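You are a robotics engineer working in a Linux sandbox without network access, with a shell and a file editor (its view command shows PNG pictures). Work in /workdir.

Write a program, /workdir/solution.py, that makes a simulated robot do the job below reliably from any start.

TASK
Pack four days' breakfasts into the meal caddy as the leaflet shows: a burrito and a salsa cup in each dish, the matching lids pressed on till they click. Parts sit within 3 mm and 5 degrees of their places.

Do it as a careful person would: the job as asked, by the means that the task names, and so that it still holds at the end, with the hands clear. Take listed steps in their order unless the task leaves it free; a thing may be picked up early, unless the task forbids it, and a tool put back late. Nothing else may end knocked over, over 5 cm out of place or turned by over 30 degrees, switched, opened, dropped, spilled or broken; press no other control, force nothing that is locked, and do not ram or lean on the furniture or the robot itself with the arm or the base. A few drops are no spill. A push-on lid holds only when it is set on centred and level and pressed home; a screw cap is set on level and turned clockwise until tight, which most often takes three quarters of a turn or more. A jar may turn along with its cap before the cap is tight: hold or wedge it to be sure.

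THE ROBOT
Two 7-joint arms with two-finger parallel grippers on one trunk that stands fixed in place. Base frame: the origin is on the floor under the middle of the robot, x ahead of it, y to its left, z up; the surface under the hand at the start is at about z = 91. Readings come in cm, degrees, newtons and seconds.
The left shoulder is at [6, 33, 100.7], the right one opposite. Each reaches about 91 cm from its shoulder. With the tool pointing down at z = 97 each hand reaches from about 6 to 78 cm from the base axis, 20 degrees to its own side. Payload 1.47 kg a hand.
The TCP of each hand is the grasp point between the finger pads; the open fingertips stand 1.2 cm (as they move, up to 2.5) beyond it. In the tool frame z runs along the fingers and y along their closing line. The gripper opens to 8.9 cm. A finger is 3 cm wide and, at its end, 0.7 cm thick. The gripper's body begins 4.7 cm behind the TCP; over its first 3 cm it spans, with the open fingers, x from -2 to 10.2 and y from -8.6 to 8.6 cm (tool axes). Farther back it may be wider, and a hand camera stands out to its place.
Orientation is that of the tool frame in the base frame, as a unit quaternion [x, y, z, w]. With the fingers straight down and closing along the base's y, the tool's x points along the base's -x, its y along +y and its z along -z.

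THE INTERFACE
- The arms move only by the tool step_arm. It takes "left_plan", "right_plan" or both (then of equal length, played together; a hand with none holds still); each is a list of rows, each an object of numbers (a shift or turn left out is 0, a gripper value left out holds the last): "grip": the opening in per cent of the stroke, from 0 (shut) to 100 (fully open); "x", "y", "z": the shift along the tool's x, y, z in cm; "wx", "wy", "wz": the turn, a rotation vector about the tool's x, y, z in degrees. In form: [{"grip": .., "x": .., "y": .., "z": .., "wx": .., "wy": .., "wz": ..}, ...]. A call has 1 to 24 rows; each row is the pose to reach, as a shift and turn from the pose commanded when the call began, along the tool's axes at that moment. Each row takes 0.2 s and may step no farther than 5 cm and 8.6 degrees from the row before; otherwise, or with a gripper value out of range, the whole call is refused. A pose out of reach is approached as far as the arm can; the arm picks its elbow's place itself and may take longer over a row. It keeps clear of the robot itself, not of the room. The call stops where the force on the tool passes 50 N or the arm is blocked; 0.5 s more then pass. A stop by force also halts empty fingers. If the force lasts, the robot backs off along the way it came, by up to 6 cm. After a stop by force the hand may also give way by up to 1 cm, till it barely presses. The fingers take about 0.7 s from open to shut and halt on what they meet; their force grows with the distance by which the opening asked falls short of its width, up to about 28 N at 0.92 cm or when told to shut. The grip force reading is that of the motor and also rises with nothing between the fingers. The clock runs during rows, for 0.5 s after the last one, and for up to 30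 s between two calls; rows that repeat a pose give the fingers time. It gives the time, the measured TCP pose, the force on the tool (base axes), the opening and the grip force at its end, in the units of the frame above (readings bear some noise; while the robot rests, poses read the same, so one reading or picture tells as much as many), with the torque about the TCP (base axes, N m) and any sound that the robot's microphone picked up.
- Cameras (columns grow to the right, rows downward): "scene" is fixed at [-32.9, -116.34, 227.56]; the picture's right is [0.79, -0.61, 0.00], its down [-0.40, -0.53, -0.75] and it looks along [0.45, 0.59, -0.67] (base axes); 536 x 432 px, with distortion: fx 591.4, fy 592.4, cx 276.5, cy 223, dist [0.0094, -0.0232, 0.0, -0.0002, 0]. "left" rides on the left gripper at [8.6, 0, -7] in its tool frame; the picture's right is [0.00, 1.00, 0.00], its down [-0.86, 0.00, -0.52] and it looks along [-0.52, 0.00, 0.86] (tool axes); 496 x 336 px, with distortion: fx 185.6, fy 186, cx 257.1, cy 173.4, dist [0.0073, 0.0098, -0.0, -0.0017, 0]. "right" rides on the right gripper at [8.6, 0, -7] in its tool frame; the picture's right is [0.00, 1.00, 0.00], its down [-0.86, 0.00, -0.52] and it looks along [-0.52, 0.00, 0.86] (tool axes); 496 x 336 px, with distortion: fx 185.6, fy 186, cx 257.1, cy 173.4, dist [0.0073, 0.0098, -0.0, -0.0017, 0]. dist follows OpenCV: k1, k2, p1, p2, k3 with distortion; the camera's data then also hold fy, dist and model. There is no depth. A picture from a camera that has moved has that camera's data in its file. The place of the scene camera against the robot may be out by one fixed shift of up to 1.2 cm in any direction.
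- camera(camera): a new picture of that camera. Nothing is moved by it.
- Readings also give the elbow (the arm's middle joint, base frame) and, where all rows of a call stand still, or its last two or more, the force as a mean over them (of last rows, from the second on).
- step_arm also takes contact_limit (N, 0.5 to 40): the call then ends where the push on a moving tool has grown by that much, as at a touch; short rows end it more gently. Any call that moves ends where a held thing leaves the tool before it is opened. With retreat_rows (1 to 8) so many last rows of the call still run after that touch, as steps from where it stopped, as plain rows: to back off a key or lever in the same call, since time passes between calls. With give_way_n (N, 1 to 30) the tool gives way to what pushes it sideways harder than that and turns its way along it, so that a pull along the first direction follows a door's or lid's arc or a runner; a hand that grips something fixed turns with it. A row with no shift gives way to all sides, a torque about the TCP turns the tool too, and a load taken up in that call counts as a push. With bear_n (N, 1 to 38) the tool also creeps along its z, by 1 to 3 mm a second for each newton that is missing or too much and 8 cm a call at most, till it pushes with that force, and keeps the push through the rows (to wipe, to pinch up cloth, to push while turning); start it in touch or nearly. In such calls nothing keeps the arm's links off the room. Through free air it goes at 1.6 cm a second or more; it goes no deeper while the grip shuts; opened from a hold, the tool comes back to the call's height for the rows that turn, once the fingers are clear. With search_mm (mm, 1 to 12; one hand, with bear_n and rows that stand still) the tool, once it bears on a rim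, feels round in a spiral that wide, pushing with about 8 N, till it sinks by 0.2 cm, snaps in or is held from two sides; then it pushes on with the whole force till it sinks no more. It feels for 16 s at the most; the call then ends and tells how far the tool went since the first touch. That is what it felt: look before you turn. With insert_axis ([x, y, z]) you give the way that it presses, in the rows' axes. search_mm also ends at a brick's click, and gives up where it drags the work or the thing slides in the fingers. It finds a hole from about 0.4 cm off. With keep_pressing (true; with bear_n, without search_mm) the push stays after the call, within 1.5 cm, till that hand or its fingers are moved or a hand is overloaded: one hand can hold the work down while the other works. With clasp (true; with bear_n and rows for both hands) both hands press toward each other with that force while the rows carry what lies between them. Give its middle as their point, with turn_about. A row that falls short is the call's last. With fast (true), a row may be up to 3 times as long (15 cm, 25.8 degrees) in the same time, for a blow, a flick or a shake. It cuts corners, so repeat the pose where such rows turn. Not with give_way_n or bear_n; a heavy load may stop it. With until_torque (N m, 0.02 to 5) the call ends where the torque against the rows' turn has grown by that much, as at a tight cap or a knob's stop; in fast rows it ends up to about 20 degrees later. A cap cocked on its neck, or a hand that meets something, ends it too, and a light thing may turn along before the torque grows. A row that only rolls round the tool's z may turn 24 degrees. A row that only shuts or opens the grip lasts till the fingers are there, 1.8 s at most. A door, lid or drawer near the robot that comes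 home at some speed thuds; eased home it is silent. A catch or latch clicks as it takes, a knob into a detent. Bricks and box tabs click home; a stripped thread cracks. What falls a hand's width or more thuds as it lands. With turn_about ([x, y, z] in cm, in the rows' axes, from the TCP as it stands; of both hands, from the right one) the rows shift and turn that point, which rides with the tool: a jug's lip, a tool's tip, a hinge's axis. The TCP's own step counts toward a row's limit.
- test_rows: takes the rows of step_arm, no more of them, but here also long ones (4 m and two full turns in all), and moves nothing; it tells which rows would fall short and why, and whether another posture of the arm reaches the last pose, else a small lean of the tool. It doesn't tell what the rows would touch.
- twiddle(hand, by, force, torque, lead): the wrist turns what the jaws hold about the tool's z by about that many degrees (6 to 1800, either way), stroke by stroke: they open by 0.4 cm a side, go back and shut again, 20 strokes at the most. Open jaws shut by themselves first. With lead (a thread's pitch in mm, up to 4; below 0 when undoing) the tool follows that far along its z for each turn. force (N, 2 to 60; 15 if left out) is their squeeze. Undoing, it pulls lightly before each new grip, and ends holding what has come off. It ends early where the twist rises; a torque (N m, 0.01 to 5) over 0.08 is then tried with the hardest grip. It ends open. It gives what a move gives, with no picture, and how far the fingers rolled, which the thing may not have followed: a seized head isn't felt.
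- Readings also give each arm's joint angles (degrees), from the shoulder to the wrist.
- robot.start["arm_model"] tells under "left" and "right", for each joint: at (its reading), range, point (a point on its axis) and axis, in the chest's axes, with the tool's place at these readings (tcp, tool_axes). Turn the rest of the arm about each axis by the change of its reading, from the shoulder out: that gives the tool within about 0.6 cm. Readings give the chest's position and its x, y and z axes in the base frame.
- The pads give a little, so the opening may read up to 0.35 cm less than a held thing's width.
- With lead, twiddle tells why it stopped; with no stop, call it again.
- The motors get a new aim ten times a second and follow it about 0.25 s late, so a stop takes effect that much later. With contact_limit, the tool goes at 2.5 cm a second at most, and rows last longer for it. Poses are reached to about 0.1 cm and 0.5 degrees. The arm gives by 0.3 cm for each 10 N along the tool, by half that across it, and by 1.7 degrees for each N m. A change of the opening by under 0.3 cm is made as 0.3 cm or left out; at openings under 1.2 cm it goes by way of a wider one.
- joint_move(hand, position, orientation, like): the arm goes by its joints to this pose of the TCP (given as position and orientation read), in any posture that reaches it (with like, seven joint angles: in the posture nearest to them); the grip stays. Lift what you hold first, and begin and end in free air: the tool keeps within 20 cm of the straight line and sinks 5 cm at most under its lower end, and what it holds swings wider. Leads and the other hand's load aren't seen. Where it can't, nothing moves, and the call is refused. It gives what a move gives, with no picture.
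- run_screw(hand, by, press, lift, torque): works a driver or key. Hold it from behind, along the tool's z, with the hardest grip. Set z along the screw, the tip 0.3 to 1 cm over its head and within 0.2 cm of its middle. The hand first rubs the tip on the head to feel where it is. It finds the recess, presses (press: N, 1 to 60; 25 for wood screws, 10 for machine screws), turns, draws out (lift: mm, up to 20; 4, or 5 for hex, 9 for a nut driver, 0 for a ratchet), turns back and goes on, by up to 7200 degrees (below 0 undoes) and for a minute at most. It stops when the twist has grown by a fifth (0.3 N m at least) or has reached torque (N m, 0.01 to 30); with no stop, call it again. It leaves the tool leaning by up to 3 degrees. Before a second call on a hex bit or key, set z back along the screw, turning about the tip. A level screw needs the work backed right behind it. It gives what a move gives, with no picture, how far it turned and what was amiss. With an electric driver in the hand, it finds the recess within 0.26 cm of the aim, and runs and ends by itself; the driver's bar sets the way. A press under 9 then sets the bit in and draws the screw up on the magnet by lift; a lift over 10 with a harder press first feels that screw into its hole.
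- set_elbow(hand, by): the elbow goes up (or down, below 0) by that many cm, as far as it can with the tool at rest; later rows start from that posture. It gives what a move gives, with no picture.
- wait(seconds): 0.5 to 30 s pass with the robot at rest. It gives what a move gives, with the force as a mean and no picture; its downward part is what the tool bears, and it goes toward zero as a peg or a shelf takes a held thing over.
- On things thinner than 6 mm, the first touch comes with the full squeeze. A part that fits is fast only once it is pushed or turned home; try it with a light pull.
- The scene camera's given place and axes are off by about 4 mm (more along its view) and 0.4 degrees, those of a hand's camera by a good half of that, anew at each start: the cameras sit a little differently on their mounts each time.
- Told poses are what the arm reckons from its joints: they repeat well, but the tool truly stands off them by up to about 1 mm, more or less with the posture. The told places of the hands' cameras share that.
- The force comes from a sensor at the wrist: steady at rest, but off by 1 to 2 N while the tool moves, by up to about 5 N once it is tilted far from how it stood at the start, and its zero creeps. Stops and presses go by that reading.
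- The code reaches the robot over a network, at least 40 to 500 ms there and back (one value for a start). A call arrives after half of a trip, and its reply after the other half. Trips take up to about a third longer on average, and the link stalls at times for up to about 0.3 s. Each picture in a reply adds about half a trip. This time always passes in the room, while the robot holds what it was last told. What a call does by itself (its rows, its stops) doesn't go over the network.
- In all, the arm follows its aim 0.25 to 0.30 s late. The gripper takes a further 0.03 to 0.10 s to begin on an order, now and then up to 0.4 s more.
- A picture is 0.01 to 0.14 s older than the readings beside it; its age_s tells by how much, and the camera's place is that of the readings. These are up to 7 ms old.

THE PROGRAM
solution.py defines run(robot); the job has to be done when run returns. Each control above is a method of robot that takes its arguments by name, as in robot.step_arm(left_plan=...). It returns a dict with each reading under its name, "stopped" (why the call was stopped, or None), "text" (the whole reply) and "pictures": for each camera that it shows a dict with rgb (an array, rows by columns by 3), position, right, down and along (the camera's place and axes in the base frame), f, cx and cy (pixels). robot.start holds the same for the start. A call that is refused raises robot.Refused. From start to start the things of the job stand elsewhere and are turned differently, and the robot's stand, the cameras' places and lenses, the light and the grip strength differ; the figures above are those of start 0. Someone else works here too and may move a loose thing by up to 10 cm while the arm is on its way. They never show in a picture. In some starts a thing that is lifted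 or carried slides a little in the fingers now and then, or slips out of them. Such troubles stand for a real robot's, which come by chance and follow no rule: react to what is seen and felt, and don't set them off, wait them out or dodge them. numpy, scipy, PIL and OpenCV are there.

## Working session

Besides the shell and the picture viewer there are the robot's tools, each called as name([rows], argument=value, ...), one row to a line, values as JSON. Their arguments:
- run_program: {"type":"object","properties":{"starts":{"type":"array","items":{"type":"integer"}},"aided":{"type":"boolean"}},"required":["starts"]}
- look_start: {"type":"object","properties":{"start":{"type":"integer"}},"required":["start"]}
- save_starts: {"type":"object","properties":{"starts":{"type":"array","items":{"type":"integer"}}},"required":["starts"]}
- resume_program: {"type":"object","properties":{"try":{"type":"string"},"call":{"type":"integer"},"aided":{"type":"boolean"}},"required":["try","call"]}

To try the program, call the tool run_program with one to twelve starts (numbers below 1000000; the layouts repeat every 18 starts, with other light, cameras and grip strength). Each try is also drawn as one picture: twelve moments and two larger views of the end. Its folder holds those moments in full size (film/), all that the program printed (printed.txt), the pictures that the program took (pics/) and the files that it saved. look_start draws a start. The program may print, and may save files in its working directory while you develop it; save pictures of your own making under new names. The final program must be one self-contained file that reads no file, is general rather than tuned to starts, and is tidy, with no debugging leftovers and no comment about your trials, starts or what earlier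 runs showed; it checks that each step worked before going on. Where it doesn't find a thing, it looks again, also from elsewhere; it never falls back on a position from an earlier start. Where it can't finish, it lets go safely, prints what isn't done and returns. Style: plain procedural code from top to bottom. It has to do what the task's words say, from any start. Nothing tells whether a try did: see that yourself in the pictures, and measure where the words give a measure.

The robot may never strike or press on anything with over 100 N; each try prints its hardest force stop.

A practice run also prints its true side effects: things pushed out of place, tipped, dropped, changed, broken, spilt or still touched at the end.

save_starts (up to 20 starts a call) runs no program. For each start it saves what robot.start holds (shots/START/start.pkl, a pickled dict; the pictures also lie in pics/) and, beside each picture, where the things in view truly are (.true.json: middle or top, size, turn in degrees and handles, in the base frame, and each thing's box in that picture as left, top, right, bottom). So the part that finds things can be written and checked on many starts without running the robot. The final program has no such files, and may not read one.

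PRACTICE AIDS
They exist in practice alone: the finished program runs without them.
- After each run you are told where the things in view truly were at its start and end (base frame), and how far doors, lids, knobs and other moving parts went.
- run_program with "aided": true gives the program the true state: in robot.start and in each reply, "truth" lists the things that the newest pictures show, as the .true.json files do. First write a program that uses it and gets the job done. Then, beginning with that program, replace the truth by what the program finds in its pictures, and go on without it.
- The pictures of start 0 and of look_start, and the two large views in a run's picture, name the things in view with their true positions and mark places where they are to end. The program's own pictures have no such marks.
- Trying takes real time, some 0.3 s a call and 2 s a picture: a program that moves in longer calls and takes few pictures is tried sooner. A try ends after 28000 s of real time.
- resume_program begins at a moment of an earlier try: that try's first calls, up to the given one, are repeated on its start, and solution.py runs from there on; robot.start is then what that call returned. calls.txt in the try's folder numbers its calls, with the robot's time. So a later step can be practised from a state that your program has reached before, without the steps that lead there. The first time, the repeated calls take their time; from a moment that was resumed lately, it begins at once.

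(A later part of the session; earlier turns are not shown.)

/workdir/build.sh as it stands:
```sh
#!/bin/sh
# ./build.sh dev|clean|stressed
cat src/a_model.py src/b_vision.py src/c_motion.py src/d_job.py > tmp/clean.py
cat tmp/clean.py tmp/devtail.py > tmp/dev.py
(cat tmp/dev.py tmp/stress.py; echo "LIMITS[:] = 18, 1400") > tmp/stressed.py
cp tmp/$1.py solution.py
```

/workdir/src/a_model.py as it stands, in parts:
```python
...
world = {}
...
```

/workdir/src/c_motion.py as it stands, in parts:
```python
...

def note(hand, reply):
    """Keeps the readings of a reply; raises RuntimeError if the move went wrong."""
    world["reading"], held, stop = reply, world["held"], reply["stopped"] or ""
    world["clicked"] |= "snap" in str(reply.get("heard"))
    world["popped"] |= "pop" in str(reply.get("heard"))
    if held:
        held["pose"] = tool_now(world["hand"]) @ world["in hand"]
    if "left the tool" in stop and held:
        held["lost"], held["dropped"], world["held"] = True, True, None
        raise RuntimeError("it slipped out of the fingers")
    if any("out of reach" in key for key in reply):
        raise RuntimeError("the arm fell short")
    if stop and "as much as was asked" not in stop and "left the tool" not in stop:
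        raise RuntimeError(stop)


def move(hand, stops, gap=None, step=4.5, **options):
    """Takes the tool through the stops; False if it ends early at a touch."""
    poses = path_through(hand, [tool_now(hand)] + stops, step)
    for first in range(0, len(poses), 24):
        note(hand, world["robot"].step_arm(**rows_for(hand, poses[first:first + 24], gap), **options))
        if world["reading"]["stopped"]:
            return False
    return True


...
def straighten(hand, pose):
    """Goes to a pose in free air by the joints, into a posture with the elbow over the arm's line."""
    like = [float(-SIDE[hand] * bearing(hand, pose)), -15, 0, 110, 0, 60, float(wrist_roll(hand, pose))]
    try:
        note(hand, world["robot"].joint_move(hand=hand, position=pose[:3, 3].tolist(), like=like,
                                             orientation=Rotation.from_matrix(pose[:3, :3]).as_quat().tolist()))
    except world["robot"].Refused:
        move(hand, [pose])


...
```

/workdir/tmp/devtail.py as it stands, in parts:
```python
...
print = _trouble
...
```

```bash
cd /workdir && cat src/d_job.py
```

```text
# ---------------------------------------------------------------- the job

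# How far across and along its dish a part may show off its place.
LEEWAY = {"dish": (0.35, 0.35), "burrito": (0.25, 0.25), "cup": (0.22, 0.22), "lid": (0.25, 0.3)}
TRIES = 22


def name_of(thing):
    return thing["kind"] if thing["day"] is None else DAYS[thing["day"]] + " " + thing["kind"]


def survey():
    """Looks over the counter with both hands, trues up the cameras and finds all the things."""
    views = [make_view(hand, world["reading"]["pictures"][hand]) for hand in SIDE]
    middle = []
    for hand, side in SIDE.items():
        straighten(hand, tool_at((44, 48 * side, COUNTER + 25), 0, 31))
        views.append(snapshot(hand))
    for hand, side in SIDE.items():
        for x, y in ((60, 42), (57, 15)):
            move(hand, [tool_at((x, y * side, COUNTER + 25), 0, 31)], STROKE)
            views.append(snapshot(hand))
        middle.append(views[-1])
    match_readings(views)
    calibrate(views, (0.8, 0.5, 0.3, 0.15))
    for thing in sorted(world["things"], key=lambda t: t["kind"] not in ("caddy", "tray", "lid")):
        find(thing, [view for view in views if view["hand"] not in world["dazzled"]])
    calibrate(views, (0.6, 0.4, 0.25, 0.15, 0.1))
    for thing in world["things"]:
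        if thing["lost"]:
            find(thing, views)
    world["leaflet"] = find_leaflet(middle)
    if world["leaflet"] is None or not others():
        raise RuntimeError("the counter doesn't show the things of the job")
    feet = np.vstack([carried(t["pose"], foot_points(t["kind"])) for t in others()])
    world["counter"] = feet[:, :2].min(0), feet[:, :2].max(0)


def hand_for(x, y):
    """The hand that gets a good look at a spot with the least trouble."""
    if abs(y) > 22 + 8 * len(world["dazzled"]):
        return "left" if y > 0 else "right"
    return min(SIDE, key=lambda hand: (hand in world["dazzled"], apart(tool_now(hand), frame((x, y, 0)))))


def search(thing):
    """Looks for a lost thing from above: first round its last place, then over the whole counter.

    A dropped part that shows far from its last place stays lost till it has been seen from close by."""
    stations = [(x, y, 24) for x, y in ((46, 0), (46, 45), (64, 45), (62, 0), (64, -45), (46, -45))]
    if thing["pose"] is not None:
        x, y = thing["pose"][:2, 3]
        stations = [(x, y, 14), (x - 5, y + 7, 16), (x + 5, y - 7, 20)] + stations
    views, last, is_part = [], thing["pose"], thing["day"] is not None
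    for x, y, height in stations:
        views = views[-2:] + [look_down_on(hand_for(x, y), x, y, height)]
        stands = not thing["dropped"] and find(thing, views[-1:], 0.74 if is_part and thing["tries"] < 8 else 0.55)
        if stands or (thing["handled"] or thing["mishaps"]) and len(views) > 1 and find_fallen(thing, views):
            take_in(views[-1], thing)
            thing["lost"] = thing["dropped"] and apart(last, thing["pose"]) > 12
            return
    thing["tries"] += 3
    raise RuntimeError("the " + name_of(thing) + " can't be found")


def is_in_place(thing, leniency=1.0):
    if thing["lost"]:
        return False
    goal = place_of(thing)
    across, along, up = offset(goal, thing["pose"])[:3]
    turn = abs(wrapped(yaw_of(thing["pose"]) - yaw_of(goal)))
    turn = {"cup": 0, "burrito": min(turn, 180 - turn)}.get(thing["kind"], turn)
    return (norm(np.divide((across, along), LEEWAY[thing["kind"]])) < leniency
            and abs(up) < 0.3 and turn < 3.5 * leniency and thing["pose"][2, 2] > 0.998)


def viewpoint(thing, plan, tool):
    """Where to hover by the tool's goal; over a dish, so that the camera sees all of its rim."""
    pose = raised(tool, HOVER)
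    if plan["spot"] is None and thing["kind"] in ("burrito", "cup"):
        dish = the("dish", thing["day"])["pose"]
        eye = offset(dish, pose @ world["mount"][plan["hand"]])[:2]
        wanted = np.clip(eye - offset(dish, pose)[:2], (-1.5, -8), (1.5, 8))
        pose = shifted(pose, *dish[:2, :2] @ (wanted - eye))
    return within_reach(plan["hand"], pose, 0.5)


def check_dish(lid, plan):
    """Measures a dish while no lid hides it; False if it no longer holds its breakfast."""
    hand = plan["hand"]
    travel(hand, viewpoint(lid, plan, place_of(lid) @ plan["grip"]), STROKE)
    take_in(snapshot(hand))
    for part in (the("burrito", lid["day"]), the("cup", lid["day"])):
        part["packed"] = part["packed"] and is_in_place(part, 1.6)
    return not the("caddy")["lost"] and all(the(kind, lid["day"])["packed"] for kind in ("dish", "burrito", "cup"))


def pick_up(thing, plan):
    """Takes a thing after a close look; False if the look calls for a new plan."""
    hand, planned = plan["hand"], plan["start"]
    width, squeezes, _ = hold_for(thing["kind"], plan["roll"])
    thing["pose"] = planned
    travel(hand, raised(planned @ plan["grip"], HOVER), width + 1.6)
    view = snapshot(hand)
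    if not follow(thing, view) and doubt(thing, view) > (0.3 if is_level(planned) else 0.5 + 0.03 * thing["tries"]):
        thing["lost"] = not (is_level(planned) and find(thing, [view]))
    take_in(view, thing)
    orient(thing, [view])
    change = offset(planned, thing["pose"])
    if thing["lost"] or norm(change[:3]) > 1 or norm(change[3:]) > 6:
        return False
    tool, thing["handled"] = thing["pose"] @ plan["grip"], True
    if not move(hand, [raised(tool, HOVER - 1), tool], opening_for(thing, tool, width), step=0.5, contact_limit=4):
        if tool_now(hand)[2, 3] > tool[2, 3] + 0.7:
            thing["lost"] = True
            raise RuntimeError("the fingers met something on the way down")
        draw_up(hand, 0.15)
    for squeeze in squeezes:
        gap, force = set_gap(hand, width + 0.2, width - squeeze)
        if force > 2.6:
            break
    if gap > width + 0.45 or force < 1:
        thing["lost"] = True
        raise RuntimeError("the fingers didn't close on it")
    _, along, up, pitch, _, _ = offset(tool_now(hand) @ inv(plan["grip"]), thing["pose"])
    world.update({"held": thing, "hand": hand, "clicked": False, "bias": np.eye(4),
                  "in hand": inv(plan["grip"]) @ frame((0, along, up), (pitch, 0, 0))})
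    if is_level(planned):
        view = snapshot(hand)
        shown = fit_in_fingers(thing, view)
        if shown is not None and apart(shown, thing["pose"]) < 0.6:
            world["bias"] = inv(shown) @ view["tool"] @ world["in hand"]
    move(hand, [within_reach(hand, shifted(tool, z=HOVER), 0.3)], step=2.5)
    return True


def line_up(thing, plan):
    """Looks at the held thing and its goal from close by; gives the tool's goal."""
    hand, caddy = plan["hand"], the("caddy")
    for _ in range(5):
        if caddy["lost"] and plan["spot"] is None:
            find(caddy, [look_down_on(hand, *caddy["pose"][:2, 3], 22)])
            continue
        aim = goal_of(thing, plan) @ inv(world["in hand"])
        travel(hand, viewpoint(thing, plan, aim))
        view = snapshot(hand)
        follow_held(thing, view)
        take_in(view, thing)
        tool = goal_of(thing, plan) @ inv(world["in hand"])
        change = offset(aim, tool)
        if norm(change[:3]) < 1 and norm(change[3:]) < 4 and not (caddy["lost"] and plan["spot"] is None):
            return tool
    raise RuntimeError("it can't be lined up with its place")


def lower(thing, plan, tool):
    """Lowers the held thing gently, the fingers staying over a dish's rim; gives how far it fell short."""
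    hand, last = plan["hand"], -0.3
    if plan["spot"] is None and thing["kind"] in IN_DISH:
        tips = carried(tool, hand_points(plan["width"]))[:, 2].min()
        last = max(last, the("dish", thing["day"])["pose"][2, 3] + SIZES["dish"][2] + 0.15 - tips)
    rest = max(last, 0)
    if apart(tool_now(hand), raised(tool, HOVER)) > 1:
        travel(hand, raised(tool, HOVER))
    if move(hand, [raised(tool, HOVER - 1), raised(tool, rest + 1.3)], step=0.5, contact_limit=4):
        move(hand, [raised(tool, rest + 1), raised(tool, last)], step=0.12,
             contact_limit=4 if thing["kind"] == "dish" else 2.3)
    return tool_now(hand)[2, 3] - tool[2, 3] - rest


def put_down(thing, plan):
    """Sets the held thing in its place, anew if it catches on an edge, and looks how it lies."""
    hand, width = plan["hand"], plan["width"]
    nudges = ((0, 0), (0, 0), (0, -0.13), (0, 0.13), (0.12, 0), (-0.12, 0), (0, 0))
    for count, nudge in enumerate(nudges, 1):
        tool = shifted(line_up(thing, plan), *goal_of(thing, plan)[:2, :2] @ nudge)
        short = lower(thing, plan, tool)
        seated = short < (0.2 if thing["kind"] in ("dish", "lid") else 0.6)
        if seated or plan["spot"] is not None or count == len(nudges) and short < 1:
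            break
        move(hand, [raised(tool, HOVER)])
    else:
        thing["tries"] += 3
        raise RuntimeError("something is in its way")
    world["held"], thing["dropped"] = None, False
    set_gap(hand, width + 0.25)
    set_gap(hand, min(opening_for(thing, raised(tool_now(hand), 0.5), width), width + 1.2))
    draw_up(hand, tool[2, 3] + HOVER - tool_now(hand)[2, 3])
    travel(hand, viewpoint(thing, plan, tool), STROKE)
    view = snapshot(hand)
    thing["pose"] = levelled(thing, thing["pose"])
    take_in(view, thing)
    pose, share = fit(thing, thing["pose"], [view], level_slack(0.5, 3), 0.5)
    thing.update({"pose": pose} if share > 0.5 and hand not in world["dazzled"] else {"lost": True})


def ease_over(thing, hand):
    """Lays down a long part that stands on its far end; it pivots there and between the pads."""
    _, l, h = SIZES[thing["kind"]]
    tool, down = tool_now(hand), -np.sign(thing["pose"][2, 1])
    pinch, axis = tool[:3] @ (0, 0, 1.2, 1), down * thing["pose"][:3, 0]
    length = norm(thing["pose"][:3] @ (0, down * (l - h / 2), h / 2, 1) - pinch)
    first, last = np.degrees(np.arccos(np.clip(np.array([pinch[2] - COUNTER - h / 2, 0.5]) / length, 0, 0.97)))
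    arms = [frame(turn=axis * angle)[:3, 2] * length for angle in np.linspace(first, last, 11)]
    stops = [frame(pinch + arm - arms[0], -axis * 5 * k) @ shifted(tool, *-pinch) for k, arm in enumerate(arms)]
    move(hand, [stop for stop in stops[1:] if spare_reach(hand, stop) > 0.5],
         contact_limit=6 if thing["kind"] == "burrito" else 15)


def tip_upright(thing, plan):
    """Sets a rolled part on the counter, leaning toward upright, and lets it tip from the fingers."""
    hand, tool = plan["hand"], goal_of(thing, plan) @ plan["grip"]
    travel(hand, raised(tool, HOVER))
    move(hand, [tool, shifted(tool, z=-4.5)], step=(0.5, 0.2), contact_limit=2.5)
    if is_on_back(plan["roll"]) and thing["kind"] != "cup":
        ease_over(thing, hand)
    world["held"], thing["lost"], thing["dropped"] = None, True, True
    set_gap(hand, plan["width"] + 0.7)
    draw_up(hand, HOVER + 3)


def slide_free(thing):
    """With the fingertips on top, draws a hemmed-in part into the open; False if there is no call for that.

    After two such slides a grip is tried in any case."""
    way = way_out(thing)
    thing["slides"] = (thing["slides"] + 1) % 3 if way.any() else 0
    if not thing["slides"]:
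        return False
    top = FLOORS["dish"] if thing["kind"] == "dish" else SIZES[thing["kind"]][2]
    hand, tool = fingertips_on(thing, top, 1.5, yaw_of(thing["pose"]) + np.array((90, -90)))
    make_way_for(hand)
    travel(hand, raised(tool, HOVER), 1.5)
    move(hand, [raised(tool, 1), raised(tool, -1.5)], step=(0.5, 0.12), contact_limit=3)
    move(hand, [shifted(tool_now(hand), *way)], step=0.4, bear_n=4)
    draw_up(hand, HOVER)
    thing.update(pose=shifted(thing["pose"], *way), lost=True, handled=True, dropped=True)
    return True


def press(lid):
    """Presses on the middle of a lid with the shut fingers; True once it has clicked."""
    hand, tool = fingertips_on(lid, SIZES["lid"][2], 0, range(-90, 91, 15))
    make_way_for(hand)
    for force in (25, 33):
        if not world["clicked"]:
            travel(hand, raised(tool, 2), 0)
            move(hand, [raised(tool, 0.4), raised(tool, -3.8)], step=(0.6, 0.22), contact_limit=force)
            draw_up(hand, 3)
    if world["clicked"]:
        lid["pose"] = shifted(place_of(lid), z=-0.08)
    return world["clicked"]


def set_aside(hand, thing):
    """Lowers a held thing onto the nearest free spot that the hand can reach, or else where it is."""
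    move(hand, [raised(tool_now(hand), max(COUNTER + HOVER - thing["pose"][2, 3], 0))])
    for spot in free_spots(thing):
        spin = frame(turn=(0, 0, yaw_of(thing["pose"]) if thing["kind"] == "cup" else 0))
        tool = spot @ spin @ inv(world["in hand"])
        if (abs(wrist_roll(hand, tool)) < 150 and 2 < spare_reach(hand, raised(tool, HOVER)) < 44
                and clearance(carried(tool, hand_points(6.5)), thing).min() > 0.2):
            travel(hand, raised(tool, HOVER))
            break
    move(hand, [shifted(tool_now(hand), z=COUNTER - 0.5 - thing["pose"][2, 3])], step=0.25, contact_limit=2.5)


def recover():
    """After a mishap: sets down what is still held, opens the fingers and lifts the hands clear."""
    thing = world["held"]
    if thing:
        attempt(name_of(thing), set_aside, world["hand"], thing)
        thing["lost"], world["held"] = True, None
    for hand in SIDE:
        if tool_now(hand)[2, 3] < COUNTER + 12:
            attempt(hand + " hand", set_gap, hand, min(world["reading"][hand + "_finger_gap"] + 0.9, STROKE))
            attempt(hand + " hand", draw_up, hand, HOVER + 3)
        attempt(hand + " hand", park, hand)


def work_on(thing):
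    """One go at a part: find it, move it toward its place, and press it on if it is a lid."""
    for needed in (the("caddy"), thing):
        if needed["lost"]:
            search(needed)
            return
    if not is_in_place(thing) or thing["kind"] == "lid":
        if slide_free(thing):
            return
        plan = choose_plan(thing)
        if thing["kind"] == "lid" and plan["spot"] is None and not check_dish(thing, plan):
            return
        if not pick_up(thing, plan):
            return
        if plan["roll"]:
            tip_upright(thing, plan)
        else:
            put_down(thing, plan)
    thing["packed"] = is_in_place(thing) and (thing["kind"] != "lid" or press(thing))
    if not waiting(thing["kind"]):
        middle = the("caddy")["pose"][:2, 3]
        take_in(look_down_on(hand_for(*middle), *middle, 17))


def waiting(kind):
    """The parts of a step that aren't packed yet but can be."""
    earlier = list(STEPS)[:list(STEPS).index(kind)]
    return [t for t in world["things"] if t["kind"] == kind and not t["packed"] and t["tries"] < TRIES
            and all(the(k, t["day"])["packed"] for k in (earlier if kind == "lid" else earlier[:1]))]


def difficulty(thing):
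    """Lost parts come first, then those that lie on others, then the ones begun or easy to grip."""
    if thing["lost"] or the("caddy")["lost"]:
        return -np.inf
    if lies_on_top(thing):
        return -thing["pose"][2, 3]
    cost = plans_to(thing, thing["pose"], place_of(thing), True)[0]["cost"]
    begun = thing["tries"] > 0 and thing["mishaps"] < 3
    return min(cost, 30) + grip_costs(thing, 0, thing["pose"]).min() - 20 * begun


def pack():
    """Goes through the leaflet's steps, and in each takes the part that is easiest to grip first."""
    while the("caddy")["tries"] < 9 and any(waiting(kind) for kind in STEPS):
        fallen = [t for t in others() if t["dropped"] and not t["packed"] and lies_on_top(t) and t["tries"] < TRIES]
        thing = min(fallen + next(waiting(kind) for kind in STEPS if waiting(kind)), key=difficulty)
        thing["tries"] += 1
        if not attempt(name_of(thing), work_on, thing):
            thing["mishaps"] += 1
            recover()
    for lid in (t for t in world["things"] if t["kind"] == "lid" and t["packed"] and world["popped"]):
        world["clicked"] = False
        attempt(name_of(lid), press, lid)


def run(robot):
    world.clear()
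    world.update({"robot": robot, "reading": robot.start, "held": None, "hand": None, "in hand": None,
                  "clicked": False, "popped": False, "grips": {}, "skin": np.zeros((2, 90, 57)),
                  "mount": {}, "offsets": {hand: [] for hand in SIDE}})
    world["told mount"] = {h: inv(tool_read(h)) @ camera_pose(robot.start["pictures"][h]) for h in SIDE}
    world["dazzled"] = [h for h in SIDE if np.median(robot.start["pictures"][h]["rgb"]) > 235][:1]
    parts = [new_thing(kind, colour, day) for kind in STEPS for day, colour in enumerate(STEPS[kind])]
    world["things"] = [new_thing("caddy", "white"), new_thing("tray", "red")] + parts
    if attempt("survey", survey):
        pack()
        for hand in SIDE:
            attempt(hand + " hand", park, hand)
    missing = [name_of(part) for part in parts if not part["packed"]]
    print("Not done: " + ", ".join(missing) if missing else "All four breakfasts are packed and their lids clicked.")
```

```bash
cd /workdir && cp -r src tmp/src025 && ./build.sh clean && awk 'length > 120 {print FILENAME": "FNR": "length}' solution.py; python -m pyflakes solution.py 2>&1 | head; python - <<'E'
import ast,re
s=open('solution.py').read()
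t=ast.parse(s)
names=[n.name for n in t.body if isinstance(n,ast.FunctionDef)]+[x.id for n in t.body if isinstance(n,ast.Assign) for x in ast.walk(n.targets[0]) if isinstance(x,ast.Name)]
for n in names:
    if len(re.findall(r'\b'+n+r'\b',s))<2: print('unused',n)
for f in ast.walk(t):
    if isinstance(f,ast.FunctionDef):
        st={x.id for x in ast.walk(f) if isinstance(x,ast.Name) and isinstance(x.ctx,ast.Store)}|{a.arg for a in f.args.args}
        ld={x.id for x in ast.walk(f) if isinstance(x,ast.Name) and isinstance(x.ctx,ast.Load)}
        if st-ld-{'_'}: print(f.name, st-ld-{'_'})
E
wc solution.py; cat tmp/score.py; cat tmp/devtail.py | head -70
```

```text
python3.13: No module named pyflakes
unused run
note {'hand'}
 1586 10310 77867 solution.py
"""score.py runs... : last truth vs places, and event counts"""
import sys,re
exec(open('/workdir/tmp/st.py').read())
for run in sys.argv[1:]:
    run=run.split('/')[-1]
    log=pickle.loads(zlib.decompress(open(f'/workdir/runs/{run}/rec.pkz','rb').read())); out=open(f'/workdir/runs/{run}/out.txt').read()
    tr=[r['truth'] for n,k,r in log[1:] if not isinstance(r,str) and r.get('truth')]
    s=''
    if tr:
        tr=tr[-1]; P=lambda x:frame(x['centre'],(0,0,x['yaw'])); c=[x for x in tr if 'caddy' in x['name']][0]; W={}
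        for day,col in enumerate(COLOURS):
            d=[x for x in tr if x['name']==col+' burrito dish']
            if not d: s+=' no-'+col; continue
            o=offset(P(c)@frame((SLOTS[day],1.0,0)),P(d[0])); W.setdefault('dish',[]).append((norm(o[:2]),abs(o[5])))
            for kind in IN_DISH:
                g=P(d[0])@frame(IN_DISH[kind]); x=[x for x in tr if x['name'].split()[-1]==kind and apart(P(x),g)<3]
                if not x: s+='' if (kind,col)==('lid','blue') else ' MISSING-%s-%s'%(col,kind); continue
                o=offset(g,P(x[0])); W.setdefault(kind,[]).append((norm(o[:2]),{'cup':x[0]['tilt'],'lid':abs(o[5]),'burrito':abs(abs(o[5])-90)}[kind]))
        s+=' '+' '.join('%s %s'%(k[:3],','.join('%.0f'%(10*a) for a,b in v)+'/%.0f'%max(b for a,b in v)) for k,v in W.items())
    low=[float(x) for x in re.findall(r'lower (-?[\d.]+)',out)]
    print(run,'t',out.split('\n')[-2].split()[0],s,'| plans',out.count('PLAN'),'relay',out.count('RELAY'),'caught',sum(x>.2 for x in low),'slid',out.count('SLID'),'lost',out.count('LOST'),'nopress',out.count('press False'),'unreach',out.count('UNREACH'))
    for l in out.split('\n'):
        if ('TROUBLE' in l and 'All four' not in l) or 'REFUSED' in l or 'HEARD' in l and 'snap' not in l: print('    ',l[:140])


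# ---- development logging
import pickle, time, traceback, zlib
np.set_printoptions(suppress=True, precision=2, linewidth=200)
_run = run
_D = {}; LIMITS = [9, 1000]
def _P(*a): print('%6.1f' % world['reading']['time_s'], *a, file=_D['out'], flush=True)
def _pp(T): return 'None' if T is None else '(%.2f %.2f %.2f y%.1f t%.1f)' % (*T[:2, 3], T[2, 3] - 91, yaw_of(T), np.degrees(np.arccos(np.clip(T[2, 2], -1, 1))))
def _wrap(name, after, before=None):
    f = globals().get(name)
    if f is None: return
    def g(*a, **k):
        b = before(*a) if before else None; _D['fits'] = _D.get('fits', [])[-40:]; n = _D['n'] = _D.get('n', 0)
        r = f(*a, **k)
        try: after(r, b, ' '.join(_D['fits'][len(_D['fits']) - min(_D['n'] - n, 6):]), *a)
        except Exception as e: _P('logerr', name, repr(e))
        return r
    globals()[name] = g
def _fit(r, b, f, *a): _D['fits'].append('%.2f' % r[1]); _D['n'] += 1
def _tr(t):
    tr = _D.get('truth')
    if not tr or t['pose'] is None: return ''
    c = carried(t['pose'], np.array([[0, 0, SIZES[t['kind']][2] / 2]]))[0]
    x = [x for x in tr if x['name'].split()[-1] == t['kind'] and norm(x['centre'] - c) < 4]
    return 'est-true %s dyaw %.1f tilt %s' % (c - x[0]['centre'], 0 if t['kind'] == 'cup' else wrapped(2 * (yaw_of(t['pose']) - x[0]['yaw'] - 90)) / 2 if t['kind'] == 'burrito' else wrapped(yaw_of(t['pose']) - x[0]['yaw']), x[0]['tilt']) if x else ''
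_wrap('fit', _fit)
_wrap('find', lambda r, b, f, t, *a: _P('find', name_of(t), r, _pp(t['pose']), f, 's%.2f' % t['sense'], _tr(t)))
_wrap('find_fallen', lambda r, b, f, t, *a: _P('FALLEN', name_of(t), r, _pp(t['pose']), f, _tr(t)))
_wrap('follow', lambda r, b, f, t, v: (apart(b, t['pose']) > .25 or apart(b, v['tool']) < 4.2 and t['kind'] != 'caddy' or t['kind'] == 'caddy' and apart(b, t['pose']) > .1) and _P('  follow', name_of(t), offset(b, t['pose'])[[0, 1, 5]], f, _tr(t)), lambda t, v: t['pose'])
_wrap('doubt', lambda r, b, f, t, v: r > .5 and _P('  DOUBT', name_of(t), '%.2f' % r))
_wrap('fit_in_fingers', lambda r, b, f, t, v: _P('  fingers', None if r is None else offset(v['tool'] @ world['in hand'], r @ world['bias'])[[0, 1, 2, 3, 5]], f))
_wrap('follow_held', lambda r, b, f, t, v: _P('  held', 'SLID %s' % offset(b, world['in hand'])[1:4] if b is not world['in hand'] else '', _tr(t)), lambda *a: world['in hand'])
_wrap('put_down', lambda r, b, f, t, p: _P('  put', name_of(t), 'LOST' * bool(t['lost']), offset(place_of(t), t['pose'])[[0, 1, 2, 5]], f[-4:], _tr(t)))
_wrap('choose_plan', lambda r, b, f, t: _P('PLAN', name_of(t), 'try', t['tries'], r['hand'], 'cost %.1f' % r['cost'], 'take', _pp(t['pose'] @ r['grip']), 'put', _pp(goal_of(t, r) @ r['grip']), 'RELAY' * (r['spot'] is not None), r['roll'] or ''))
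_wrap('in_reach', lambda r, b, f, h, s: r or _P('  UNREACHABLE', _D['last']['text'][:260], world['reading'][h + '_joint angles']))
_wrap('set_gap', lambda r, b, f, h, *g: _P('  gap %.2f -> %.2f' % (g[-1], r[0]), world['reading'][h + '_grip_force'], 'N'))
_wrap('lower', lambda r, b, f, t, p, tool: _P('  lower', np.round(r, 2), 'touch' if world['reading']['stopped'] else 'free', offset(tool, tool_now(p['hand']))))
_wrap('way_out', lambda r, b, f, t: r.any() and _P('WAYOUT', name_of(t), _pp(t['pose']), r))
_wrap('slide_free', lambda r, b, f, t: r and _P('SLIDE', name_of(t)))
_wrap('tip_upright', lambda r, b, f, t, p: _P('TIPPED', name_of(t), p['roll']))
_wrap('ease_over', lambda r, b, f, t, h: _P('  eased', world['reading']['stopped'], _pp(b), _pp(tool_now(h))), lambda t, h: tool_now(h))
_wrap('find_roll', lambda r, b, f, t, v: _P('  roll', roll_of('burrito', t['pose']), _tr(t)))
_wrap('press', lambda r, b, f, t: _P('  press', r))
_wrap('survey', lambda r, b, f: _P('leaflet', np.array(world['leaflet']), *[offset(world['told mount'][h], world['mount'][h]) for h in SIDE]))
def _trouble(*a, **k):
    if not k: _P('TROUBLE', *a); _D['troubles'] = _D.get('troubles', 0) + 1
    __builtins__['print'](*a, **k) if isinstance(__builtins__, dict) else __builtins__.print(*a, **k)
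print = _trouble
class _Abort(Exception): pass
class _Rec:
    def __init__(s, robot): s.r = robot; s.start = robot.start; s.Refused = robot.Refused; s.log = [robot.start]; s.n = 0
    def __getattr__(s, name):
        def g(**k):
            if _D.get('troubles', 0) > LIMITS[0] or world['reading']['time_s'] > LIMITS[1]: raise _Abort()
            try: r = getattr(s.r, name)(**k)
            except s.Refused as e: s.log.append((name, k, str(e))); _P('REFUSED', name, str(e)[:200]); raise
            s.log.append((name, k, r)); _D['last'] = r
            if r.get('truth'): _D['truth'] = r['truth']['things'] if isinstance(r['truth'], dict) else r['truth']
            if name == 'camera': s.n += 1; _P('  pic', s.n, 'call', len(s.log) - 1)
            if r.get('heard'): _P('  HEARD', r['heard'])
            return r
        return g
def run(robot, out=None):
    _D['out'] = out or open('out.txt', 'w'); rec = _Rec(robot)
    try: _run(rec)
    except _Abort: print('DEV ABORT')
    finally:
        if out is None: open('rec.pkz', 'wb').write(zlib.compress(pickle.dumps(rec.log), 1))
```

```bash
cd /workdir && python - <<'E'
import re
s=open('src/c_motion.py').read()
s=s.replace('def note(hand, reply)','def note(reply)').replace('note(hand, world["robot"]','note(world["robot"]')
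s=s.replace('''like=like,
                                             orientation''','''like=like,
                                       orientation''')
open('src/c_motion.py','w').write(s)
E
grep -n "note(" src/*.py; ./build.sh clean; ls runs/017_start70 runs/017_start70/film; ls runs | wc -l; du -sh runs; df -h . | tail -1
```

```text
src/c_motion.py:73:def note(reply):
src/c_motion.py:93:        note(world["robot"].step_arm(**rows_for(hand, poses[first:first + 24], gap), **options))
src/c_motion.py:108:    note(world["robot"].step_arm(**{hand + "_plan": [{"grip": float(100 * gap / STROKE)} for gap in gaps]}))
src/c_motion.py:176:        note(world["robot"].joint_move(hand=hand, position=pose[:3, 3].tolist(), like=like,
runs/017_start70:
calls.txt
film
film.png
out.txt
pics
printed.txt
rec.pkz
solution.py
states.pkl

runs/017_start70/film:
00_0s.png
01_27s.png
02_57s.png
03_81s.png
04_105s.png
05_144s.png
06_179s.png
07_224s.png
08_279s.png
09_351s.png
10_433s.png
11_529s.png
77
4.3G	runs
/dev/vda        252G  7.1G   75G   9% /
```

```bash
cd /workdir && ./build.sh dev
```

```text
(no output)
```

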